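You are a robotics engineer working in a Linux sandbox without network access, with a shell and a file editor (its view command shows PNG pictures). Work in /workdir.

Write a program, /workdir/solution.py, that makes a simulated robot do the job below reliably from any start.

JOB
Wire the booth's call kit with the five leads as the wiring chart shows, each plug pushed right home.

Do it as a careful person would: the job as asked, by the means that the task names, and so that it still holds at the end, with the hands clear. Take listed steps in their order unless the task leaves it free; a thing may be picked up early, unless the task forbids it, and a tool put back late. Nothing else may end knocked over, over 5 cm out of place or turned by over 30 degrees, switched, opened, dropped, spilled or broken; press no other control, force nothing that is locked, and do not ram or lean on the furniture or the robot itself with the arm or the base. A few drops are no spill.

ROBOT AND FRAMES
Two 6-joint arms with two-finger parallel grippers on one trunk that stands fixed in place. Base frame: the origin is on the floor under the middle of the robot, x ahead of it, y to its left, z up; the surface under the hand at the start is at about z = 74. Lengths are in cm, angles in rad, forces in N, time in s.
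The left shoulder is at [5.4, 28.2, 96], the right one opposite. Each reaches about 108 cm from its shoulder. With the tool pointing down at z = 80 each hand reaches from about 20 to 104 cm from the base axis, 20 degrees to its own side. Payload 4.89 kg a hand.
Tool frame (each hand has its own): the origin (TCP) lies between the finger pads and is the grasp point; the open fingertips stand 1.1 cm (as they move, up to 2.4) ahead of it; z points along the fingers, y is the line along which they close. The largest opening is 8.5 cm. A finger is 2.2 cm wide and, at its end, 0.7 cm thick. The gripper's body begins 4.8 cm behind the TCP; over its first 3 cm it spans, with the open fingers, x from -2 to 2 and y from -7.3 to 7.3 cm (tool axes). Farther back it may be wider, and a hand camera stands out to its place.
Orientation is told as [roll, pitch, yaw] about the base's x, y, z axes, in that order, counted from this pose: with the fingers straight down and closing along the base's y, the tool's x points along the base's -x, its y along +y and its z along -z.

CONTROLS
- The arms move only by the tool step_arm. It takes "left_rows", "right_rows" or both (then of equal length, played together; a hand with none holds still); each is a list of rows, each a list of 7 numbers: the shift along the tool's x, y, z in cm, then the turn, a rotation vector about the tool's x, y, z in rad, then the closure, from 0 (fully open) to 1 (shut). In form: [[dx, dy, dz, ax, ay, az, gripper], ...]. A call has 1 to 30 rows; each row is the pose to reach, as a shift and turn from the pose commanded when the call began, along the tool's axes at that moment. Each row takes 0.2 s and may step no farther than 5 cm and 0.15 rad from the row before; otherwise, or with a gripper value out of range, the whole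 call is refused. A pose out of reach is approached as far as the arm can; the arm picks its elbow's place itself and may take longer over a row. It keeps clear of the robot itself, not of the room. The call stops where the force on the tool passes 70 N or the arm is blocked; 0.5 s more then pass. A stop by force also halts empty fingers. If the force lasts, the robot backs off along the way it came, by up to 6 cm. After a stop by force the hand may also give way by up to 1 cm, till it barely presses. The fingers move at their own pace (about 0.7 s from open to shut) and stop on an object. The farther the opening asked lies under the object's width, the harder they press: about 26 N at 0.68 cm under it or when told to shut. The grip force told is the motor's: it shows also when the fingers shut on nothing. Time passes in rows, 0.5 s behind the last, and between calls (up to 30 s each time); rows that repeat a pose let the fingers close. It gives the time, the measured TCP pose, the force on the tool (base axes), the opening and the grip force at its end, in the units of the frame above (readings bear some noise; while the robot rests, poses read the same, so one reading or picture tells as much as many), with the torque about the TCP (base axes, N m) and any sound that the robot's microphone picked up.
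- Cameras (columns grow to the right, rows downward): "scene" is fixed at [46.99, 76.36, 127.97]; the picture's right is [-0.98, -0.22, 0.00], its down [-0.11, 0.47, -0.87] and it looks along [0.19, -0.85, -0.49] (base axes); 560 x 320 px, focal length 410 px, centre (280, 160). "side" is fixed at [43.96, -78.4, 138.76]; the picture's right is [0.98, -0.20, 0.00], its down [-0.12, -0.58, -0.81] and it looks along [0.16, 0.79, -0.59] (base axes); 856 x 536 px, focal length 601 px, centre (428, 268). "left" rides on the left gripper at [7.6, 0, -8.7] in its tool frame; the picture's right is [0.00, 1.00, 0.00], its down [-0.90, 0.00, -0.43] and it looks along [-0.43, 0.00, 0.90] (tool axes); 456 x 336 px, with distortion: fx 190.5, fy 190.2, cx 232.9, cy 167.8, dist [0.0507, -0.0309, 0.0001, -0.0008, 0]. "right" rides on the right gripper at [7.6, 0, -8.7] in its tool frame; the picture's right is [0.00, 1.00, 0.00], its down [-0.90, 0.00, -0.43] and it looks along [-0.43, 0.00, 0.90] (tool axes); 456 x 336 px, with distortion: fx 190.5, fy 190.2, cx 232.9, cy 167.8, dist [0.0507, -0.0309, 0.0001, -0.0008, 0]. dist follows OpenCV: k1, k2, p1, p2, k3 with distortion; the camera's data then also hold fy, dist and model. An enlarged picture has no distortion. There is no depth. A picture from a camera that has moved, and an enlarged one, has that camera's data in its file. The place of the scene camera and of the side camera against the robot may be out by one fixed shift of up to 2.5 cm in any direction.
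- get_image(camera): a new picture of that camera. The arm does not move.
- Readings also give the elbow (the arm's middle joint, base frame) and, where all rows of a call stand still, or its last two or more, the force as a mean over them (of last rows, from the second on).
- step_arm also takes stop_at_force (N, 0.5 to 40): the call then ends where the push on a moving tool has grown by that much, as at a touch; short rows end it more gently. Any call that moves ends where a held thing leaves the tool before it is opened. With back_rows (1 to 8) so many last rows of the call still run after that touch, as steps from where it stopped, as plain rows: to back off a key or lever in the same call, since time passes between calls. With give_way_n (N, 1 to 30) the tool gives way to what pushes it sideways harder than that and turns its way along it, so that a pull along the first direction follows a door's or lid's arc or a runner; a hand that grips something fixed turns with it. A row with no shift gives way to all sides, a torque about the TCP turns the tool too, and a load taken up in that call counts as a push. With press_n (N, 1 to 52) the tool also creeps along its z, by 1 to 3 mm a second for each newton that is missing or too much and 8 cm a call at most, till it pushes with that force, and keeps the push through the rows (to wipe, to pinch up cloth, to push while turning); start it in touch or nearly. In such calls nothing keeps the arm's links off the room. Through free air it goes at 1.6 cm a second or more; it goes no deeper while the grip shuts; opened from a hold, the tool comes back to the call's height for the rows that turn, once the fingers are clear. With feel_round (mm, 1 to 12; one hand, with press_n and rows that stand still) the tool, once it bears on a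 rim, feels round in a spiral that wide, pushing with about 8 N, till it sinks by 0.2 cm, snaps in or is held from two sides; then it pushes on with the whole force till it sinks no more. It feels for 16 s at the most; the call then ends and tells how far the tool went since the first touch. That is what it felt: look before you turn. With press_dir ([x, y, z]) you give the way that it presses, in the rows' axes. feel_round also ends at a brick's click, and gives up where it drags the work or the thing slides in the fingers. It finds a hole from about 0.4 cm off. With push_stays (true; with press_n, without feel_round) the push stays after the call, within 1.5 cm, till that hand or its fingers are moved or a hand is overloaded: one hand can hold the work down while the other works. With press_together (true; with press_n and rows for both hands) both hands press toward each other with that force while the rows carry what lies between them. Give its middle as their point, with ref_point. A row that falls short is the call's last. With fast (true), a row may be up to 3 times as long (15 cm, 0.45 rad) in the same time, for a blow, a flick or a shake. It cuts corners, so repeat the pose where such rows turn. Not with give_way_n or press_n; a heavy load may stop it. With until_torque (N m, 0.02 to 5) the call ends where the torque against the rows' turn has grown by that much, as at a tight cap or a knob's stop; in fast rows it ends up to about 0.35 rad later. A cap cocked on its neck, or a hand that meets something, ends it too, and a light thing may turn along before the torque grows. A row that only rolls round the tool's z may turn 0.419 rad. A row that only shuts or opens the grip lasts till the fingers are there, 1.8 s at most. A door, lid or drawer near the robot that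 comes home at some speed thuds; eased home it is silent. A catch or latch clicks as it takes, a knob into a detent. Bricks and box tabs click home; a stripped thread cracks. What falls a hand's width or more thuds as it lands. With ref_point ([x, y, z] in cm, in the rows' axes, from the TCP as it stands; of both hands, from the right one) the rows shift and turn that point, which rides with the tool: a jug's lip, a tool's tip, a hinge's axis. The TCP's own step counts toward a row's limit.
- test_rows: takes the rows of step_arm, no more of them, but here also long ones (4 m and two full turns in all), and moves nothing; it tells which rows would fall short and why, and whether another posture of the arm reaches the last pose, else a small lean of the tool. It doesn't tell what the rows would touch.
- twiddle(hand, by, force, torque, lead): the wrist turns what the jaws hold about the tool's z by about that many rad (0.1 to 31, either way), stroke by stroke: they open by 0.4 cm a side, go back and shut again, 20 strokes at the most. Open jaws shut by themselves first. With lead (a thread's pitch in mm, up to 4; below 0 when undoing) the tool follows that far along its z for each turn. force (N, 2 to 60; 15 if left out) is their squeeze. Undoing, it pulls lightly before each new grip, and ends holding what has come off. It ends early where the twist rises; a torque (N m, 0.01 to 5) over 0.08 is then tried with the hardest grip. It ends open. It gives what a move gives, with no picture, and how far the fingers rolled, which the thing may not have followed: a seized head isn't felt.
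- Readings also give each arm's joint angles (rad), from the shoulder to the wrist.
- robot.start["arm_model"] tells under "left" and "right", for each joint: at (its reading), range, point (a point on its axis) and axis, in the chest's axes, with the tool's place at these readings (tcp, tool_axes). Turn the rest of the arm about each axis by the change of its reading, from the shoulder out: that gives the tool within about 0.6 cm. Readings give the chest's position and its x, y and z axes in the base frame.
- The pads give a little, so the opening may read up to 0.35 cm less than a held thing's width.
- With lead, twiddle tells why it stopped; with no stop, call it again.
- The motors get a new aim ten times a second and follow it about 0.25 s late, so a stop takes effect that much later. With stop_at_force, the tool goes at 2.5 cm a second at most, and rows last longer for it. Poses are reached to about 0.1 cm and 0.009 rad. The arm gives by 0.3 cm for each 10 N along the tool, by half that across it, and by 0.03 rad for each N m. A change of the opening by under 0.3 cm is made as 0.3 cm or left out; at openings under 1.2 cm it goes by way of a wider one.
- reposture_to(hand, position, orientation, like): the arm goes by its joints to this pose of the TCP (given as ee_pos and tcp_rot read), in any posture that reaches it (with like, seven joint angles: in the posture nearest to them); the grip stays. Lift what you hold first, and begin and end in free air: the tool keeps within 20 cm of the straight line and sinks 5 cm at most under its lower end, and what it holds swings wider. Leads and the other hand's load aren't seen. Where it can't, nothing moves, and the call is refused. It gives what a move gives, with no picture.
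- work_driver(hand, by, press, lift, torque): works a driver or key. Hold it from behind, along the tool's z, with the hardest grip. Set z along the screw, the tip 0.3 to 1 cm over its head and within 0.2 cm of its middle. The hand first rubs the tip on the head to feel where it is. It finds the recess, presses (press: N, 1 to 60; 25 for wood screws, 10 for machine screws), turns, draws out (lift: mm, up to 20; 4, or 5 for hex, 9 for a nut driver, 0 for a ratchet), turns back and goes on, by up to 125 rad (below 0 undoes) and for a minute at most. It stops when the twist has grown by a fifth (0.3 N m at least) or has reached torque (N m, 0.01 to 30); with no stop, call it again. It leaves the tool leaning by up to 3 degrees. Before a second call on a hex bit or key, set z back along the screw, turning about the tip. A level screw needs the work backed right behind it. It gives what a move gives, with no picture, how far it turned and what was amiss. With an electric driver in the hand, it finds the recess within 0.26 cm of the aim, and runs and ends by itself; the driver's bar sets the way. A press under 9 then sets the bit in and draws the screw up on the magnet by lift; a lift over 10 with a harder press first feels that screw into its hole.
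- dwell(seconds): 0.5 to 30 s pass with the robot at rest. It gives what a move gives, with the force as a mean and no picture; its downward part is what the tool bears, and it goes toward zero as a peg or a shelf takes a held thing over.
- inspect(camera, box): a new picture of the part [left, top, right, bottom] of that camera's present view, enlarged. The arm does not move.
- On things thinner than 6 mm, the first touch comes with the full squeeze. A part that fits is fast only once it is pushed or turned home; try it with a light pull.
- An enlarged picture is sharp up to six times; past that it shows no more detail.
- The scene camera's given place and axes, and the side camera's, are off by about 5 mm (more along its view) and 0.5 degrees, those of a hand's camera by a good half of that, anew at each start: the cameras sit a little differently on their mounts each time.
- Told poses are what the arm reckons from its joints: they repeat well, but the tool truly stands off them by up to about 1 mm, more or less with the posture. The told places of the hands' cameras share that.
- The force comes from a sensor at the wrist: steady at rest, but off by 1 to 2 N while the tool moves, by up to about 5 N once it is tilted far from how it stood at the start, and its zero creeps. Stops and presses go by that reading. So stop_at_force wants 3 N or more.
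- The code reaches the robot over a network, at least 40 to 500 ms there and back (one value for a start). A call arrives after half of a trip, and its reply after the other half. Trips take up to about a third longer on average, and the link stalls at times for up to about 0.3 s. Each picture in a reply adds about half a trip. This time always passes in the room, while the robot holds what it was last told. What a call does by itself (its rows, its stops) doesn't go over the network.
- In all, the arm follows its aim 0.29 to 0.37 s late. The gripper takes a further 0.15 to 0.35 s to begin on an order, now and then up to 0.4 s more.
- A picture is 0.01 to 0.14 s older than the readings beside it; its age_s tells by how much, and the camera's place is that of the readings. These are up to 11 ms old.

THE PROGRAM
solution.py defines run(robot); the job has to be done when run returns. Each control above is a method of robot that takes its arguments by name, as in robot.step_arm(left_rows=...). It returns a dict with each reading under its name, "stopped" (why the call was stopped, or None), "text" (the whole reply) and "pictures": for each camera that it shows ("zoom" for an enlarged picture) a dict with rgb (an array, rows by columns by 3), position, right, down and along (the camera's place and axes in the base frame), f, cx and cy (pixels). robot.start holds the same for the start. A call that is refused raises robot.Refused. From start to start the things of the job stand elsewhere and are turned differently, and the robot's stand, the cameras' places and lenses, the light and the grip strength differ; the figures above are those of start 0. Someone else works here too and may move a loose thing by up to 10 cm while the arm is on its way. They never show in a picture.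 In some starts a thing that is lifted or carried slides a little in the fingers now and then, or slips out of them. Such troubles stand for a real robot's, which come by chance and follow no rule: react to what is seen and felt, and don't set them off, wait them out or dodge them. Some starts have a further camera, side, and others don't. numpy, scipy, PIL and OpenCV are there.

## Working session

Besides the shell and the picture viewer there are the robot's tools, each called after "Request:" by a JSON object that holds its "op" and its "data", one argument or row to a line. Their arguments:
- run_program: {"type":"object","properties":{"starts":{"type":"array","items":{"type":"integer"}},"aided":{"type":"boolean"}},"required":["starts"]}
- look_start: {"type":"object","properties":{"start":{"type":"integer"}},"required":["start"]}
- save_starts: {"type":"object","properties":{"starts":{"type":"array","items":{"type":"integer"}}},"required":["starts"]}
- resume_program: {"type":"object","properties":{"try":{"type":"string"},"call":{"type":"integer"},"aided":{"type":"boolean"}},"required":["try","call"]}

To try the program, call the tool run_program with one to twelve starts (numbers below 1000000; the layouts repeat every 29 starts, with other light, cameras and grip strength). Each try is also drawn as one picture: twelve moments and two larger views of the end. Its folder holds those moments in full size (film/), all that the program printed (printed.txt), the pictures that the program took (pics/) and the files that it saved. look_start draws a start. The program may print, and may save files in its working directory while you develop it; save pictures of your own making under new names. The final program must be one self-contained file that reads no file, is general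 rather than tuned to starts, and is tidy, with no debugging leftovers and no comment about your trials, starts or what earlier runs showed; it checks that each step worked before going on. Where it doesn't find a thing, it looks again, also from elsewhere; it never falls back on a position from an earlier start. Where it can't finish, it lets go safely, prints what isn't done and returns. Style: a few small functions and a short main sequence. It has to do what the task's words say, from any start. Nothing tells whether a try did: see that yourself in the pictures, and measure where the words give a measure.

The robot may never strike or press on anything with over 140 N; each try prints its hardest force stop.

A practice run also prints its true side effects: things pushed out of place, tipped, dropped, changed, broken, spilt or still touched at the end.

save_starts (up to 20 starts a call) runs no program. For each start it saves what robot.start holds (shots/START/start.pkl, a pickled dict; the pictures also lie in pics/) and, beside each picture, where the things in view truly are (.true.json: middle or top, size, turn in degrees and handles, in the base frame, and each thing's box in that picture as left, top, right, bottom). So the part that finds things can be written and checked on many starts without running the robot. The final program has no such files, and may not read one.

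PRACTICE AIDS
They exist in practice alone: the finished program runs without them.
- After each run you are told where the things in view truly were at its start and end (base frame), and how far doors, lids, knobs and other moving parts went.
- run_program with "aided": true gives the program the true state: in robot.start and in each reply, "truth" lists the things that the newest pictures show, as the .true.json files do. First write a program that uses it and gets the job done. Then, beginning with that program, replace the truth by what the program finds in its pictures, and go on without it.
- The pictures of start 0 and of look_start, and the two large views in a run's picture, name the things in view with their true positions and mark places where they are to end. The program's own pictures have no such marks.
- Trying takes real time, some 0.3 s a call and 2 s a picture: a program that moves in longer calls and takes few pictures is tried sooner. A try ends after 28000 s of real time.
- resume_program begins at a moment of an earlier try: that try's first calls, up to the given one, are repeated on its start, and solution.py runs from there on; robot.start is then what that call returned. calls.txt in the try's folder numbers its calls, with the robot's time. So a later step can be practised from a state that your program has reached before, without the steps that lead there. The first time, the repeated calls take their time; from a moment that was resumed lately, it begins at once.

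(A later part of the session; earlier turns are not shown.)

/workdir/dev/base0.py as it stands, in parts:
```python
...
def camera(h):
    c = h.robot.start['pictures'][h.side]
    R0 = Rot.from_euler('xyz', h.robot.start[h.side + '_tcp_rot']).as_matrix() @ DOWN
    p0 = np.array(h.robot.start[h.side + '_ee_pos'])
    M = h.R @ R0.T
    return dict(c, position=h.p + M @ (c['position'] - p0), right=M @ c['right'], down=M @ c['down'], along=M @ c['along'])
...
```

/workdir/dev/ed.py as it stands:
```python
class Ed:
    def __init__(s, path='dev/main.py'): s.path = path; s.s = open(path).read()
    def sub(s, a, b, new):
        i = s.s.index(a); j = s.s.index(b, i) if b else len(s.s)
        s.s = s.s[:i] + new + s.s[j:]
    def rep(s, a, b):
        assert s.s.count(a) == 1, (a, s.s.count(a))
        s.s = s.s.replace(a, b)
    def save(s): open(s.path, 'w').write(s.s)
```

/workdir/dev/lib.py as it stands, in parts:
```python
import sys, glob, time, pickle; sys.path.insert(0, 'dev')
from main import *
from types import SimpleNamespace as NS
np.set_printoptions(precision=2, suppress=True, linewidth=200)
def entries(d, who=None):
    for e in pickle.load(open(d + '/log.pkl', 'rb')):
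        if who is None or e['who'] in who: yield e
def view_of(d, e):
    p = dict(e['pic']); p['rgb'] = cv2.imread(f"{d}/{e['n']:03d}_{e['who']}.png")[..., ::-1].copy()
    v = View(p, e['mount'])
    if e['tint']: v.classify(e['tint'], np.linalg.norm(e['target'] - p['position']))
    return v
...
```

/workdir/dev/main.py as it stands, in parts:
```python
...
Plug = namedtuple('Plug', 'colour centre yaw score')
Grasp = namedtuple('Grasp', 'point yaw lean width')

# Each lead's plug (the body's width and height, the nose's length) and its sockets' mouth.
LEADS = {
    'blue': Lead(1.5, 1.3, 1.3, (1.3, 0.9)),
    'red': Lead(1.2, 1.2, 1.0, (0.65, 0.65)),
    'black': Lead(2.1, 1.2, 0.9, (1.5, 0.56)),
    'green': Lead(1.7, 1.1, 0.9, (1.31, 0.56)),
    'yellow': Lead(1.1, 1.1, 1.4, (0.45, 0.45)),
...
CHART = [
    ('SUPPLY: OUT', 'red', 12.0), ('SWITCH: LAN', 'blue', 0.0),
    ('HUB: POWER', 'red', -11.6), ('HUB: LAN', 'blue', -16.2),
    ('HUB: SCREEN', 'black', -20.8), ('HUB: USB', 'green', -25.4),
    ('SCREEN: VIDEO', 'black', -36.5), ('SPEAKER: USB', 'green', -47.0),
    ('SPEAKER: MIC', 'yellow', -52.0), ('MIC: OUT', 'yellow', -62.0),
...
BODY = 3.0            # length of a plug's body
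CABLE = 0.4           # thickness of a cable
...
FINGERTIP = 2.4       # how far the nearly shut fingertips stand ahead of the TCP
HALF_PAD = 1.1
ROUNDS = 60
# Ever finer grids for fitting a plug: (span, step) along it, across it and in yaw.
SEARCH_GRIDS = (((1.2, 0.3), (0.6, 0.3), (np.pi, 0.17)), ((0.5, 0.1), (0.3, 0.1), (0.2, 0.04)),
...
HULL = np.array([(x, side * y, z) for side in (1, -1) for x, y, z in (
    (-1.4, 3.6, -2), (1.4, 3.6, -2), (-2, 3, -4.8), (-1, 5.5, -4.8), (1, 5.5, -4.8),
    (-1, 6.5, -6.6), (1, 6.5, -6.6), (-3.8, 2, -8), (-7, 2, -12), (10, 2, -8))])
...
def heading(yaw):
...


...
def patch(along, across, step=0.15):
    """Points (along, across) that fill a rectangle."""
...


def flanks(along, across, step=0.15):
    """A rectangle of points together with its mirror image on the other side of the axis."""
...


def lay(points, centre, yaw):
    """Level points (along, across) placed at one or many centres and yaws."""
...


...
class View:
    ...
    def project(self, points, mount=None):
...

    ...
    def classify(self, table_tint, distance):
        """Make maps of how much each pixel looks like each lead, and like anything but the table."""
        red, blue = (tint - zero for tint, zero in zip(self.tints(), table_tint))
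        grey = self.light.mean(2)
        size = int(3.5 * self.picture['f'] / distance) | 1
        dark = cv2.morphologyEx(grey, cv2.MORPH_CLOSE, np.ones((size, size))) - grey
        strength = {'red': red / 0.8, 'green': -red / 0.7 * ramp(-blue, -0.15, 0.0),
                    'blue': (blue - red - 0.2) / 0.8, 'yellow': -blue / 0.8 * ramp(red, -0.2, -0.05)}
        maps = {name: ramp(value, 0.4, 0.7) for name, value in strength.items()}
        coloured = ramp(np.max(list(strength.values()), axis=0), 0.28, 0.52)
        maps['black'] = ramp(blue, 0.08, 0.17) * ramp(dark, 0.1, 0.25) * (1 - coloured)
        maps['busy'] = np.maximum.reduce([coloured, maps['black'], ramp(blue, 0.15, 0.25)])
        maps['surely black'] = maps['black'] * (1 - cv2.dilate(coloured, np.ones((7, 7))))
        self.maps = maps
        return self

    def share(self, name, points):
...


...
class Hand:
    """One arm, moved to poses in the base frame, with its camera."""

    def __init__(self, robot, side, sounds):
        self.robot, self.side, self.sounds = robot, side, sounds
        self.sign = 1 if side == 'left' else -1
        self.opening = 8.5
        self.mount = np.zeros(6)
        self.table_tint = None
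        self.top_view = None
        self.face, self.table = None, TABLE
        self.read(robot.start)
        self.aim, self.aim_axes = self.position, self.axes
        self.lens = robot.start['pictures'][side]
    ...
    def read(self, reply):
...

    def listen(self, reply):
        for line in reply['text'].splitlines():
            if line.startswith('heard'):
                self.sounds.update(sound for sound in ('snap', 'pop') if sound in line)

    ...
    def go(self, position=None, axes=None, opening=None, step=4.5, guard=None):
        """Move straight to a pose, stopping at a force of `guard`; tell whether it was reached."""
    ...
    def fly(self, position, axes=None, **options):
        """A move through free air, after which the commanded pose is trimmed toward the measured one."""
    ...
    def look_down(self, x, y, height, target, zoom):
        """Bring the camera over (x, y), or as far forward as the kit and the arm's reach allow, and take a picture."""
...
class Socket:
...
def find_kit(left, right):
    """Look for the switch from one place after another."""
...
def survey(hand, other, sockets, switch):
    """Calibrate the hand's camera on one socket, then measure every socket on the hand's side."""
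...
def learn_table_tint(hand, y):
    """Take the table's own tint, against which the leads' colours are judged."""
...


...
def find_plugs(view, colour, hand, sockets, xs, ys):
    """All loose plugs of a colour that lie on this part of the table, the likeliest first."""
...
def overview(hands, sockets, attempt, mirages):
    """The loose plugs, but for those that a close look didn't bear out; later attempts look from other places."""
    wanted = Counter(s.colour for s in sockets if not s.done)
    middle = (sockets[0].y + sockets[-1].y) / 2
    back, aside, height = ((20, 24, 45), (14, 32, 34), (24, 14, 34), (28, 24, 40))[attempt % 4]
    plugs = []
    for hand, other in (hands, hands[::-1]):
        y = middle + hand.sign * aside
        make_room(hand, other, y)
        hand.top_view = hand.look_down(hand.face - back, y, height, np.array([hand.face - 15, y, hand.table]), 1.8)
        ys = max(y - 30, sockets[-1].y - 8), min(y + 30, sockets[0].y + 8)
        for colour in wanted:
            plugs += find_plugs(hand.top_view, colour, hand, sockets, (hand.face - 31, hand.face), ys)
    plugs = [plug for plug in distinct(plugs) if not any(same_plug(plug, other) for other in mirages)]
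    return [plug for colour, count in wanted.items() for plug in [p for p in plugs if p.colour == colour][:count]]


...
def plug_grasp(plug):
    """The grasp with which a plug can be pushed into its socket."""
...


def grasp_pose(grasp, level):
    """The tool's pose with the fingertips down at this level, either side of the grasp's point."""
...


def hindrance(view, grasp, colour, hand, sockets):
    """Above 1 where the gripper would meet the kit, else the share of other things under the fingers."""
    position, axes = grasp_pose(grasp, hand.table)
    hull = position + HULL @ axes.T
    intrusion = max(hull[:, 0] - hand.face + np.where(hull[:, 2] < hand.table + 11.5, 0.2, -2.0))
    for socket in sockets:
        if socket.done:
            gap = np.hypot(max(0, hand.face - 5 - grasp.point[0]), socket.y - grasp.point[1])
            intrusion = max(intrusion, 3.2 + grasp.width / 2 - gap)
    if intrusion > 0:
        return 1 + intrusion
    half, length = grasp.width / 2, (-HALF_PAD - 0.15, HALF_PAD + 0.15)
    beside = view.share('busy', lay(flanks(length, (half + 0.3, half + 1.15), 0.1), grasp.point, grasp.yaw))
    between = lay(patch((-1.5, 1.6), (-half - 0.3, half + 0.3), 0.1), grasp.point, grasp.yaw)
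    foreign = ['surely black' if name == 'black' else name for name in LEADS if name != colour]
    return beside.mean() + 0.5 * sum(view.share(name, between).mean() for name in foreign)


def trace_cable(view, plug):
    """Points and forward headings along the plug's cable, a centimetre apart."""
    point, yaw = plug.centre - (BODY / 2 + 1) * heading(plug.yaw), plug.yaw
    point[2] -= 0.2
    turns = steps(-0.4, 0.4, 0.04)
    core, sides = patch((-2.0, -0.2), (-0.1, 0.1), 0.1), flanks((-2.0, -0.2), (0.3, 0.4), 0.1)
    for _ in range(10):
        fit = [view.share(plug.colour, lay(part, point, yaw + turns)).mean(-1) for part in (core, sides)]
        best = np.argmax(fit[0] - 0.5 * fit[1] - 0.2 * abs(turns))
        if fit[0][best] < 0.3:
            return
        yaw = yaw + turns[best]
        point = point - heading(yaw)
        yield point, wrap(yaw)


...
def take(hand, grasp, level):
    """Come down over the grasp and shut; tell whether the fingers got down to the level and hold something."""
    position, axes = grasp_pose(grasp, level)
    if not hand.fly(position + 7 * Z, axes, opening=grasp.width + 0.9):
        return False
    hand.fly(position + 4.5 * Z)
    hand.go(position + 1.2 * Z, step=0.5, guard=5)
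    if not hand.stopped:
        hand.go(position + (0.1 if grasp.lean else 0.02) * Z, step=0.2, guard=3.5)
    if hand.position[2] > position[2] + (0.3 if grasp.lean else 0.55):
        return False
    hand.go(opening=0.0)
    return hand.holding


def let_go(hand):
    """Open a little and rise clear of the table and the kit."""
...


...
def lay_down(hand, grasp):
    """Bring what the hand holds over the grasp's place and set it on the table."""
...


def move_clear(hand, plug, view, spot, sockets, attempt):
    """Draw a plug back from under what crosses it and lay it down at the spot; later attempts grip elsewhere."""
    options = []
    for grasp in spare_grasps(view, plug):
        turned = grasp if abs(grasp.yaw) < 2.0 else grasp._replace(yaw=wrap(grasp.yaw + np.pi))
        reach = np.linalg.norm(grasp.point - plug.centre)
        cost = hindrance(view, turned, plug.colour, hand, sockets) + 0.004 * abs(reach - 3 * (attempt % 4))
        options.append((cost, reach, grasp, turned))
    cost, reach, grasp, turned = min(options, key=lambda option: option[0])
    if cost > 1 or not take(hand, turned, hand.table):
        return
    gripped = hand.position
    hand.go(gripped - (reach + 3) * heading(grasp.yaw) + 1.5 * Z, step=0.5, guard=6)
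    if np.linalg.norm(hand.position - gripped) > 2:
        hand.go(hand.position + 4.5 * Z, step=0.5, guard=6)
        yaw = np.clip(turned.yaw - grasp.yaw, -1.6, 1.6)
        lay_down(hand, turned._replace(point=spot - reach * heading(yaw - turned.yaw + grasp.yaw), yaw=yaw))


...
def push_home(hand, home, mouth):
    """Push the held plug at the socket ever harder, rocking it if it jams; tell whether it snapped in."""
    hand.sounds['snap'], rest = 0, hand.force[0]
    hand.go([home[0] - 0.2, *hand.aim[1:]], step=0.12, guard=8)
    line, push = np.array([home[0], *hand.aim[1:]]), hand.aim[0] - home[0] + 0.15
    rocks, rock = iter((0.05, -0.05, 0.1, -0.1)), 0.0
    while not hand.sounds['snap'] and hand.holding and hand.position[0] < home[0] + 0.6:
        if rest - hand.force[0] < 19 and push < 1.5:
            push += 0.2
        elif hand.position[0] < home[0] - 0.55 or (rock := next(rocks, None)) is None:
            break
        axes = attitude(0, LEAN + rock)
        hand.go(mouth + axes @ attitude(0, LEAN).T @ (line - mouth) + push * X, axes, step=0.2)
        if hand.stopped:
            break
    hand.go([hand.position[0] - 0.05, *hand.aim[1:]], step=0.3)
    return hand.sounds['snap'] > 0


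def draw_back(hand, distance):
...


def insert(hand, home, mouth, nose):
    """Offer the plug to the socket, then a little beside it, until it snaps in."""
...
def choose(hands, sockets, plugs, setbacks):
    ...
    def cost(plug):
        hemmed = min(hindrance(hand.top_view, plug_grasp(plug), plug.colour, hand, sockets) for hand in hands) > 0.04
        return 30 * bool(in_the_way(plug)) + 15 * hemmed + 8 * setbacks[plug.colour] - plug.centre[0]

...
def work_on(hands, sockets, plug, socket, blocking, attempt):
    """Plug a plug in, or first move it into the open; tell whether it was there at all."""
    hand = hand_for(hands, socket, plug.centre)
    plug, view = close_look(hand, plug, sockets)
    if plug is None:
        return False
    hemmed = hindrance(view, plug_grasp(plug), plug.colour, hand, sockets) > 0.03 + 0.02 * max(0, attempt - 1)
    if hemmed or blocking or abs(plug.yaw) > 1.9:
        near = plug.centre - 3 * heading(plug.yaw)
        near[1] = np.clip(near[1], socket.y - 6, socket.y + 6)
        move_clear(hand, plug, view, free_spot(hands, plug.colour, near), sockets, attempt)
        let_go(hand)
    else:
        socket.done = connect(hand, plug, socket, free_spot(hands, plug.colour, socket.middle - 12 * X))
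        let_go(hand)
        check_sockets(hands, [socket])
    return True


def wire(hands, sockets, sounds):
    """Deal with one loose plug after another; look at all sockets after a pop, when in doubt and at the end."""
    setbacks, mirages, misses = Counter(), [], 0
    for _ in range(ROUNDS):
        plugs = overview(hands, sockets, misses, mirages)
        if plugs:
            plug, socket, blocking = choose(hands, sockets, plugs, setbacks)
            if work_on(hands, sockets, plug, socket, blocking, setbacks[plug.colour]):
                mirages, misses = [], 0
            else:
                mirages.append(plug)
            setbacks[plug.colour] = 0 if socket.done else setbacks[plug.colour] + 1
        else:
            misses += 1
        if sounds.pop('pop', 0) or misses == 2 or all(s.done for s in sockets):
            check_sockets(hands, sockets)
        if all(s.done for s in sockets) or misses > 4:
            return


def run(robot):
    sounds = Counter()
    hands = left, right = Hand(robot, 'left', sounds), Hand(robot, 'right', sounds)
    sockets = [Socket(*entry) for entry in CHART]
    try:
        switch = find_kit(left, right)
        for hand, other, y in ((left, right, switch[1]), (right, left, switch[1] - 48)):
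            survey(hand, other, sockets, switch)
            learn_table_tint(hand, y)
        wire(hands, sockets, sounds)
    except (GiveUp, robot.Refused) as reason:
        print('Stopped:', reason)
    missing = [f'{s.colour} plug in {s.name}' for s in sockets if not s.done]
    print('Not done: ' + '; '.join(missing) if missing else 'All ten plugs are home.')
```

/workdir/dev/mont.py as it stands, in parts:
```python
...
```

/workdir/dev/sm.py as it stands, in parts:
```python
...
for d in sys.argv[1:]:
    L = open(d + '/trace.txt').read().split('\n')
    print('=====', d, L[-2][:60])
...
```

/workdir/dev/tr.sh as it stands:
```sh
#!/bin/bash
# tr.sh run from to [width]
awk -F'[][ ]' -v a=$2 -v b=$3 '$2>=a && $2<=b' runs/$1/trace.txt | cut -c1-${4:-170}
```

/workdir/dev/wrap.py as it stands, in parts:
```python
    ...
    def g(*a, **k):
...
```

```bash
cd /workdir; dev/tr.sh 013_start22 290 342 190; echo; dev/tr.sh 013_start24 268 300 190; ls runs/013_start22 | sed -n 66,80p | tr '\n' ' '; ls runs/013_start24 | sed -n 60,76p | tr '\n' ' '
```

```text
[292 478s] plug_in_socket left SUPPLY: OUT -> red(79.76,26.05,-1;0.97)
[296 482s] overview -> [green(64.43,-27.37,-17;0.93) green(67.13,-18.19,-17;0.74)]
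[296 482s] choose -> [green(67.13,-18.19,-17;0.74) HUB: USB False]
[299 487s] close_look right green(67.13,-18.19,-17;0.74)  -> [green(67.26,-18.27,-19;0.76) #73]
[299 487s] hindrance #73 G(67.0,-18.2,-19,l0.2,w1.7) green right  -> 0.001
[299 487s] > connect right green(67.26,-18.27,-19;0.76) HUB: USB [ 69.34 -11.26  74.26]
[304 497s] take right G(67.0,-18.2,-19,l0.2,w1.7) 73.991 -> True
[307 505s]    truth 74 green plug [-0.06  0.02 -0.06] 0.0 90 [79.9, 81.0]
[307 505s] midline right [ 74.11 -11.22  80.46] -> 0.170
[308 509s]       insert r [77.55, -11.39, 80.01] [0.0, -0.203, 0.001] F [0.5, 1.0, 0.4] w 1.68 44.6 
[309 510s]       insert r [77.55, -11.38, 80.04] [0.0, -0.203, 0.001] F [0.4, 1.0, 0.5] w 1.68 44.9 
[310 513s]       push_home r [78.59, -11.37, 80.09] [0.0, -0.196, 0.002] F [-1.9, 1.1, 0.1] w 1.68 45.0 STOP
[311 514s]       push_home r [78.65, -11.34, 80.09] [-0.005, -0.195, 0.002] F [-9.5, -0.1, 1.6] w 1.68 45.1 
[312 516s]       push_home r [78.83, -11.35, 80.09] [-0.004, -0.197, -0.002] F [-12.8, -1.6, 3.1] w 1.68 45.2 
[313 517s]       push_home r [78.86, -11.34, 80.09] [-0.004, -0.195, 0.0] F [-14.6, -0.9, 3.7] w 1.68 44.9 
[314 518s]       push_home r [79.27, -11.35, 80.08] [-0.002, -0.2, 0.0] F [-8.7, 0.8, 2.0] w 1.68 44.9  heard: snap
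[315 519s]       push_home r [79.25, -11.35, 80.06] [0.0, -0.206, 0.0] F [0.4, 1.3, 0.5] w 1.68 44.7 
[315 519s] push_home right [ 79.23 -11.36  80.08] [ 81.51 -11.19  77.99] -> True
[315 519s] insert right [ 79.23 -11.36  80.08] [ 81.51 -11.19  77.99] 0.900 -> True
[315 519s] connect -> True
[318 524s]       let_go r [76.49, -11.32, 93.96] [0.0, -0.206, -0.002] F [1.1, 2.2, 0.1] w 4.01 0.0  heard: pop
[321 526s] plug_in_socket right HUB: USB -> green(80.09,-11.13,1;0.94)
[323 529s] plug_in_socket left SUPPLY: OUT -> red(79.76,26.02,-1;0.97)
[325 531s] plug_in_socket left SWITCH: LAN -> blue(79.77,13.96,0;0.86)
[328 535s] plug_in_socket left HUB: POWER -> red(79.87,2.52,-2;0.97)
[331 540s] plug_in_socket right HUB: LAN -> blue(80.07,-1.95,1;0.92)
[333 543s] plug_in_socket right HUB: SCREEN -> black(80.21,-6.48,2;0.87)
[335 544s] plug_in_socket right HUB: USB -> green(80.11,-11.13,1;0.95)
[337 546s] plug_in_socket right SCREEN: VIDEO -> None
[339 548s] plug_in_socket right SPEAKER: USB -> None
[341 550s] plug_in_socket right SPEAKER: MIC -> yellow(80.04,-37.74,0;0.97)

[272 427s] plug_in_socket left SUPPLY: OUT -> red(84.95,30.99,0;0.95)
[276 431s] overview -> [blue(78.20,-1.52,-36;0.94) green(70.19,-7.19,5;0.91) green(71.25,-16.58,6;0.86)]
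[276 431s] choose -> [green(71.25,-16.58,6;0.86) SPEAKER: USB False]
[278 434s] close_look right green(71.25,-16.58,6;0.86)  -> [green(71.23,-16.50,5;0.85) #64]
[278 434s] hindrance #64 G(70.9,-16.5,5,l0.2,w1.7) green right  -> 0.026
[278 434s] > connect right green(71.23,-16.50,5;0.85) SPEAKER: USB [ 74.42 -27.93  74.33]
[283 443s] take right G(70.9,-16.5,5,l0.2,w1.7) 73.996 -> True
[286 453s]    truth 65 green plug [-0.18  0.01 -0.05] 0.0 93 [79.7, 81.1]
[286 453s] midline right [ 79.13 -27.81  80.45] -> 0.070
[287 456s]       insert r [82.51, -27.98, 80.18] [0.002, -0.199, 0.003] F [-1.2, 1.1, 0.9] w 1.69 33.8 
[288 457s]       insert r [82.51, -27.99, 80.18] [0.002, -0.199, 0.003] F [-1.4, 1.2, 0.6] w 1.69 33.5 
[289 461s]       push_home r [83.74, -27.96, 80.07] [0.002, -0.197, 0.003] F [-2.4, 1.6, -0.4] w 1.69 33.6 STOP
[290 462s]       push_home r [83.86, -27.98, 80.09] [-0.002, -0.196, -0.003] F [-8.8, 2.4, 0.2] w 1.69 33.7 
[291 463s]       push_home r [83.96, -27.97, 80.1] [-0.002, -0.192, -0.004] F [-11.9, 2.4, 0.7] w 1.69 34.0 
[292 464s]       push_home r [84.04, -27.92, 80.13] [-0.003, -0.188, -0.003] F [-16.0, 0.9, 1.6] w 1.69 33.7 
[293 466s]       push_home r [84.42, -27.98, 80.12] [0.0, -0.192, -0.002] F [-12.3, 2.9, 1.0] w 1.69 34.5  heard: snap
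[294 467s]       push_home r [84.4, -27.98, 80.1] [-0.002, -0.201, -0.002] F [-4.0, 2.2, 1.0] w 1.69 33.9 
[294 467s] push_home right [ 84.23 -28.    80.14] [ 86.46 -27.93  78.  ] -> True
[294 467s] insert right [ 84.23 -28.    80.14] [ 86.46 -27.93  78.  ] 0.900 -> True
[294 467s] connect -> True
[297 472s]       let_go r [81.41, -28.05, 94.06] [-0.003, -0.206, -0.005] F [-0.1, -0.7, -0.1] w 4.03 0.2  heard: pop, pop
[299 473s] plug_in_socket right SPEAKER: USB -> green(85.08,-27.98,2;0.96)
065_plug_in_socket.png 066_overview.png 067_overview.png 068_close_look.png 069_midline.png 070_plug_in_socket.png 071_overview.png 072_overview.png 073_close_look.png 074_midline.png 075_plug_in_socket.png 076_plug_in_socket.png 077_plug_in_socket.png 078_plug_in_socket.png 079_plug_in_socket.png 059_close_look.png 060_midline.png 061_plug_in_socket.png 062_overview.png 063_overview.png 064_close_look.png 065_midline.png 066_plug_in_socket.png 067_plug_in_socket.png 068_plug_in_socket.png 069_plug_in_socket.png 070_plug_in_socket.png 071_plug_in_socket.png 072_plug_in_socket.png 073_plug_in_socket.png 074_plug_in_socket.png 075_plug_in_socket.png 
```

```bash
cd /workdir; python dev/mont.py v/m.png 2 1.0 runs/013_start22/073_close_look.png runs/013_start22/074_midline.png runs/013_start24/064_close_look.png runs/013_start24/065_midline.png runs/013_start22/072_overview.png runs/013_start24/063_overview.png
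```

```text
(no output)
```

View /workdir/v/m.png

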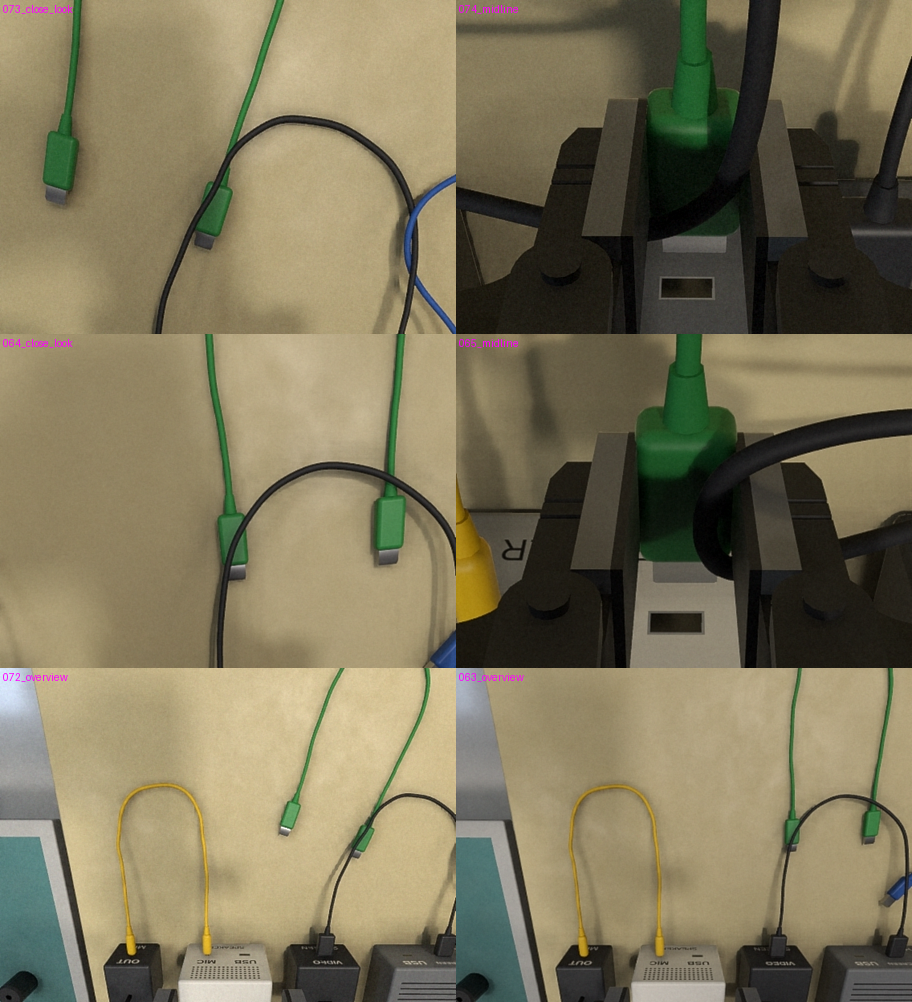

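```bash
cd /workdir; cat > dev/t20.py <<'E'
from lib import *
import re
rows=[]
for d in sorted(glob.glob('runs/01[23]_*')):
    T=open(d+'/trace.txt').read()
    seen={int(m[5]):(m[1],float(m[2]),float(m[3]),float(m[4])) for m in re.finditer(r'close_look .* -> \[(\w+)\(([-\d.]+),([-\d.]+),([-\d]+);[\d.]+\) #(\d+)\]',T)}
    last=None
    for e in entries(d,('close_look',)):
        if e['n'] not in seen: continue
        c,x,y,yaw=seen[e['n']]
        if c=='black': continue
        if last and last[0]==c and abs(last[1]-x)+abs(last[2]-y)<0.3: continue
        last=(c,x,y)
        v=view_of(d,e); L=LEADS[c]
        ctr=np.array([x,y,e['table']+L.height/2]); yaw=np.array(np.radians(yaw))
        P=lay(patch((-1.3,1.3),(0.25-L.width/2,L.width/2-0.25),0.1),ctr,yaw)
        G=Plug(c,ctr,yaw,1); g=plug_grasp(G); half=L.width/2
        between = lay(patch((-1.5, 1.6), (-half - 0.3, half + 0.3), 0.1), g.point, g.yaw)
        rows.append((v.share('black',P).mean(),1-v.share(c,P).mean(),v.share('surely black',between).mean(),v.share('black',between).mean(),c,d,e['n'],v.project(ctr),v.picture['rgb']))
rows.sort(key=lambda r:-r[0])
print(len(rows))
tiles=[]
for r in rows[:40]:
    u,w=map(int,r[7]); im=cv2.copyMakeBorder(r[8][...,::-1],60,60,60,60,0)[w:w+120,u:u+120].copy()
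    cv2.putText(im,f'{r[0]:.2f} {r[1]:.2f} {r[2]:.2f}',(1,11),0,0.38,(255,255,255)); cv2.putText(im,f'{r[5][-7:]} {r[6]}',(1,116),0,0.38,(255,255,255)); tiles.append(im)
cv2.imwrite('v/m.png',np.vstack([np.hstack(tiles[i:i+8]) for i in range(0,40,8)]))
print(np.percentile([r[0] for r in rows],[50,75,85,90,95]))
E
cd /workdir && PYTHONPATH=dev python dev/t20.py
```

```text
Traceback (most recent call last):
  File "/workdir/dev/t20.py", line 1, in <module>
    from lib import *
  File "/workdir/dev/lib.py", line 2, in <module>
    from main import *
  File "/workdir/dev/main.py", line 7, in <module>
    import cv2
ModuleNotFoundError: No module named 'cv2'
```

View /workdir/v/m.png

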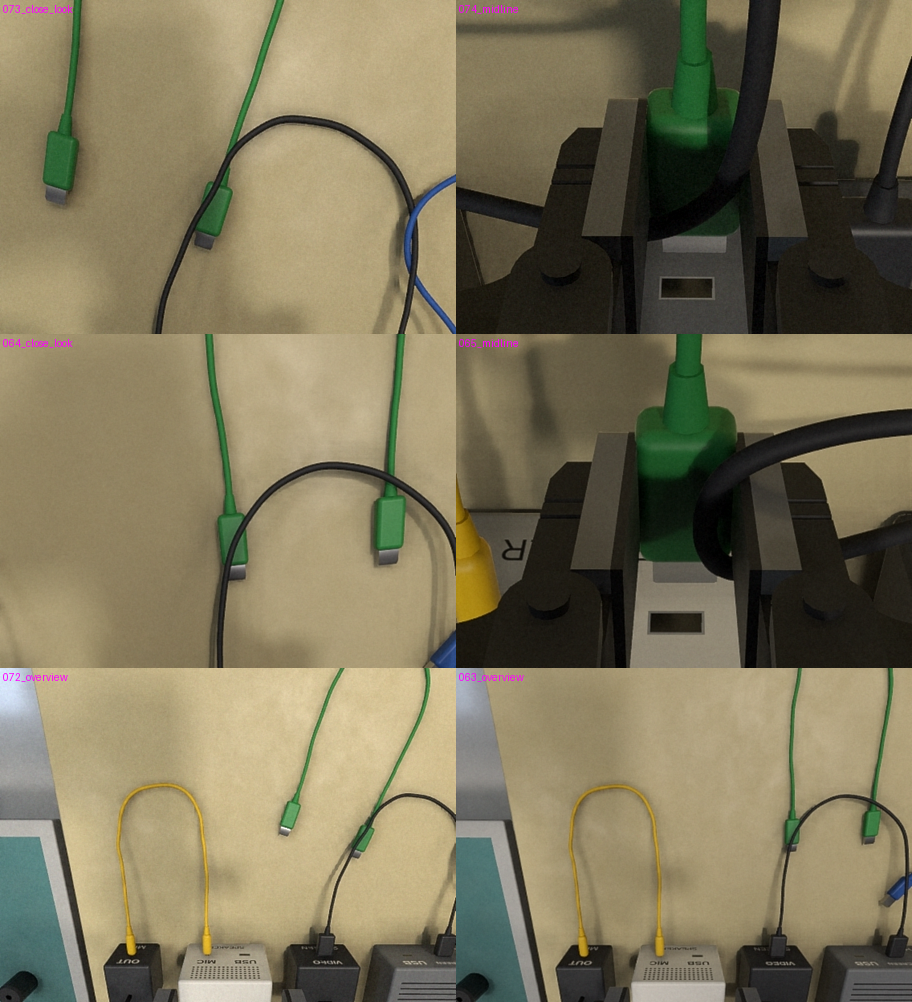

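```bash
cd /workdir && python dev/t20.py
```

```text
232
[0.   0.   0.   0.   0.01]
```

View /workdir/v/m.png

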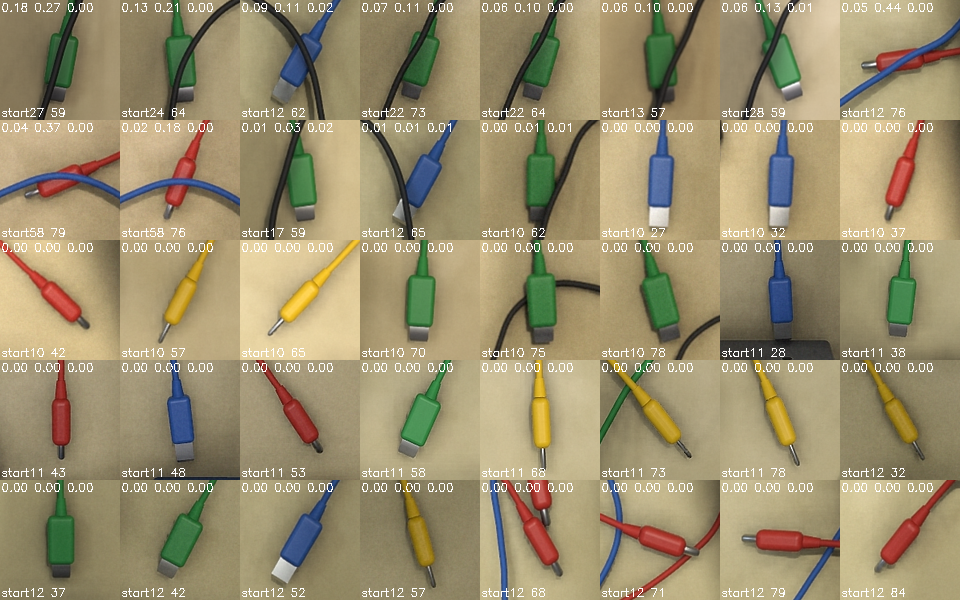

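```bash
cd /workdir && cat > dev/e1.py <<'E'
import sys; sys.path.insert(0,'dev')
from ed import Ed
e=Ed()
e.rep('''    """One arm, moved to poses in the base frame, with its camera."""

    def __init__(self, robot, side, sounds):
        self.robot, self.side, self.sounds = robot, side, sounds
''','''    """One arm, moved to poses in the base frame, with its camera."""

    def __init__(self, robot, side, notes):
        self.robot, self.side, self.notes = robot, side, notes
''')
e.rep("Grasp = namedtuple('Grasp', 'point yaw lean width')\n","Grasp = namedtuple('Grasp', 'point yaw lean width')\n# Shared by the hands: the sounds heard, and the grasps tried since a plug last went in.\nNotes = namedtuple('Notes', 'sounds grasps')\n")
e.rep("self.sounds.update(","self.notes.sounds.update(")
e.rep('''    hand.sounds['snap'], rest = 0, hand.force[0]
''','''    sounds, rest = hand.notes.sounds, hand.force[0]
    sounds['snap'] = 0
''')
e.rep("while not hand.sounds['snap']","while not sounds['snap']")
e.rep("return hand.sounds['snap'] > 0","return sounds['snap'] > 0")
e.sub('def hindrance(','def trace_cable','''def hidden_share(view, plug):
    """How much of a coloured plug's top is hidden by what lies over it."""
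    half = LEADS[plug.colour].width / 2 - 0.25
    top = lay(patch((0.2 - BODY / 2, BODY / 2 - 0.2), (-half, half), 0.1), plug.centre, plug.yaw)
    return 0.0 if plug.colour == 'black' else 1 - view.share(plug.colour, top).mean()


def intrusion(hand, grasp, sockets):
    """How far the gripper would reach into the kit, or into the room that plugged-in plugs need."""
    position, axes = grasp_pose(grasp, hand.table)
    hull = position + HULL @ axes.T
    kit = hull[:, 0] - hand.face + np.where(hull[:, 2] < hand.table + 11.5, 0.2, -2.0)
    gaps = [np.hypot(max(0, hand.face - 5 - grasp.point[0]), s.y - grasp.point[1]) for s in sockets if s.done]
    return max(*kit, *(3.2 + grasp.width / 2 - gap for gap in gaps))


def hindrance(view, grasp, plug, hand, sockets):
    """Above 1 where the gripper has no room; else it grows with other things at the fingers and with failed tries."""
    if (depth := intrusion(hand, grasp, sockets)) > 0:
        return 1 + depth
    half, length = grasp.width / 2, (-HALF_PAD - 0.15, HALF_PAD + 0.15)
    beside = view.share('busy', lay(flanks(length, (half + 0.3, half + 1.15), 0.1), grasp.point, grasp.yaw))
    between = lay(patch((-1.5, 1.6), (-half - 0.3, half + 0.3), 0.1), grasp.point, grasp.yaw)
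    foreign = ['surely black' if name == 'black' else name for name in LEADS if name != plug.colour]
    crossed = sum(view.share(name, between).mean() for name in foreign)
    if grasp.width > CABLE:
        crossed += hidden_share(view, plug)
    tries = sum(np.linalg.norm(other.point - grasp.point) < 1.2 for other in hand.notes.grasps)
    return min(beside.mean() + 0.5 * crossed + 0.05 * tries, 1.0)


''')
e.rep('''    position, axes = grasp_pose(grasp, level)
    if not hand.fly(position + 7 * Z''','''    hand.notes.grasps.append(grasp)
    position, axes = grasp_pose(grasp, level)
    if not hand.fly(position + 7 * Z''')
e.rep("hindrance(view, turned, plug.colour, hand, sockets)","hindrance(view, turned, plug, hand, sockets)")
e.rep("hindrance(view, plug_grasp(plug), plug.colour, hand, sockets)","hindrance(view, plug_grasp(plug), plug, hand, sockets)")
e.rep("hemmed = min(hindrance(hand.top_view, plug_grasp(plug), plug.colour, hand, sockets) for hand in hands) > 0.04",
      "hemmed = 0.04 < min(hindrance(hand.top_view, plug_grasp(plug), plug, hand, sockets) for hand in hands) <= 1")
e.rep('''        lay_down(hand, turned._replace(point=spot - reach * heading(yaw - turned.yaw + grasp.yaw), yaw=yaw))
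''','''        point = spot - reach * heading(yaw - turned.yaw + grasp.yaw)
        point[0] = max(point[0], hand.face - SLACK)
        lay_down(hand, turned._replace(point=point, yaw=yaw))
''')
e.rep("HALF_PAD = 1.1\n","HALF_PAD = 1.1\nSLACK = 26.0          # a lead held this far from the kit doesn't yet pull on its other plug\n")
e.rep("((20, 24, 45), (14, 32, 34), (24, 14, 34), (28, 24, 40))[attempt % 4]","((20, 24, 45), (14, 32, 34), (24, 14, 34), (32, 24, 44))[attempt % 4]")
e.rep('''        hand.top_view = hand.look_down(hand.face - back, y, height, np.array([hand.face - 15, y, hand.table]), 1.8)
        ys = max(y - 30, sockets[-1].y - 8), min(y + 30, sockets[0].y + 8)
        for colour in wanted:
            plugs += find_plugs(hand.top_view, colour, hand, sockets, (hand.face - 31, hand.face), ys)
''','''        target = np.array([hand.face - 0.75 * back, y, hand.table])
        hand.top_view = hand.look_down(hand.face - back, y, height, target, 1.8)
        xs = hand.face - back - 11, hand.face
        ys = max(y - 30, sockets[-1].y - margin), min(y + 30, sockets[0].y + margin)
        for colour in wanted:
            plugs += find_plugs(hand.top_view, colour, hand, sockets, xs, ys)
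''')
e.rep("    middle = (sockets[0].y + sockets[-1].y) / 2\n","    middle, margin = (sockets[0].y + sockets[-1].y) / 2, 16 if attempt else 8\n")
e.rep("def wire(hands, sockets, sounds):","def wire(hands, sockets, notes):")
e.rep('''            setbacks[plug.colour] = 0 if socket.done else setbacks[plug.colour] + 1
''','''            setbacks[plug.colour] += 1
            if socket.done:
                setbacks[plug.colour] = 0
                notes.grasps.clear()
''')
e.rep("if sounds.pop('pop', 0)","if notes.sounds.pop('pop', 0)")
e.sub('def run(robot):',None,'''def put_away(hand):
    """Set down whatever the hand still holds, and rise."""
    if hand.holding:
        draw_back(hand, 3.0)
        hand.go([*hand.position[:2], hand.table + FINGERTIP], step=0.5, guard=4)
        let_go(hand)


def run(robot):
    notes = Notes(Counter(), [])
    hands = left, right = Hand(robot, 'left', notes), Hand(robot, 'right', notes)
    sockets = [Socket(*entry) for entry in CHART]
    try:
        switch = find_kit(left, right)
        for hand, other, y in ((left, right, switch[1]), (right, left, switch[1] - 48)):
            survey(hand, other, sockets, switch)
            learn_table_tint(hand, y)
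        wire(hands, sockets, notes)
    except (GiveUp, robot.Refused) as reason:
        print('Stopped:', reason)
        for hand in hands:
            put_away(hand)
    missing = [f'{s.colour} plug in {s.name}' for s in sockets if not s.done]
    print('Not done: ' + '; '.join(missing) if missing else 'All ten plugs are home.')
''')
e.save()
E
python dev/e1.py && python -c "
import sys; sys.path.insert(0,'dev'); import main" && cat > dev/t21.py <<'E'
from lib import *
import re
# hidden share of plugs in overviews and close looks; jumps of plugs between overview and close look
hs=[]; jumps=[]
for d in sorted(glob.glob('runs/01[23]_*')):
    E=list(entries(d)); T=open(d+'/trace.txt').read()
    ov=[(int(m[1]),[(q[1],float(q[2]),float(q[3]),float(q[4])) for q in re.finditer(r'(\w+)\(([-\d.]+),([-\d.]+),([-\d]+);',m[2])]) for m in re.finditer(r'\[(\d+) \d+s\] overview -> (.*)',T)]
    for call,pl in ov[:1]:
        es=[e for e in E if e['who']=='overview' and e['call']<=call][-2:]
        vs=[view_of(d,e) for e in es]
        for c,x,y,yaw in pl:
            p=Plug(c,np.array([x,y,es[0]['table']+LEADS[c].height/2]),np.array(np.radians(yaw)),1)
            if c!='black': hs.append((min(hidden_share(v,p) for v in vs),c,d))
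    for a,b in zip(E,E[1:]):
        if a['who']=='overview' and b['who']=='close_look':
            for t in b['truth']:
                if 'plug' in t['name']:
                    o=[np.linalg.norm(np.array(u['centre'])-t['centre']) for u in a['truth'] if u['name']==t['name']]
                    n=sum(u['name']==t['name'] for u in a['truth'])
                    if n==2 and min(o)>0.7: jumps.append((d,b['n'],t['name'],round(min(o),1)))
hs.sort(reverse=True); print(len(hs),[(round(h[0],2),h[1],h[2][-2:]) for h in hs[:25]]); print(jumps)
E
python dev/t21.py
```

```text
192 [(np.float32(0.1), 'red', '67'), (np.float32(0.08), 'yellow', '63'), (np.float32(0.07), 'blue', '63'), (np.float32(0.01), 'green', '21'), (np.float32(0.01), 'blue', '67'), (np.float32(0.01), 'red', '67'), (np.float32(0.01), 'yellow', '65'), (np.float32(0.01), 'yellow', '16'), (np.float32(0.0), 'red', '14'), (np.float32(0.0), 'green', '25'), (np.float32(0.0), 'red', '58'), (np.float32(0.0), 'red', '18'), (np.float32(0.0), 'red', '21'), (np.float32(0.0), 'green', '10'), (np.float32(0.0), 'blue', '26'), (np.float32(0.0), 'red', '18'), (np.float32(0.0), 'red', '60'), (np.float32(0.0), 'red', '20'), (np.float32(0.0), 'blue', '18'), (np.float32(0.0), 'red', '12'), (np.float32(0.0), 'green', '17'), (np.float32(0.0), 'red', '16'), (np.float32(0.0), 'red', '15'), (np.float32(0.0), 'green', '60'), (np.float32(0.0), 'red', '13')]
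[]
```

```bash
cd /workdir; cp dev/main.py dev/main_v4.py; cat dev/main.py dev/wrap.py > solution.py; python -c "import ast;ast.parse(open('solution.py').read())"
```

```text
(no output)
```

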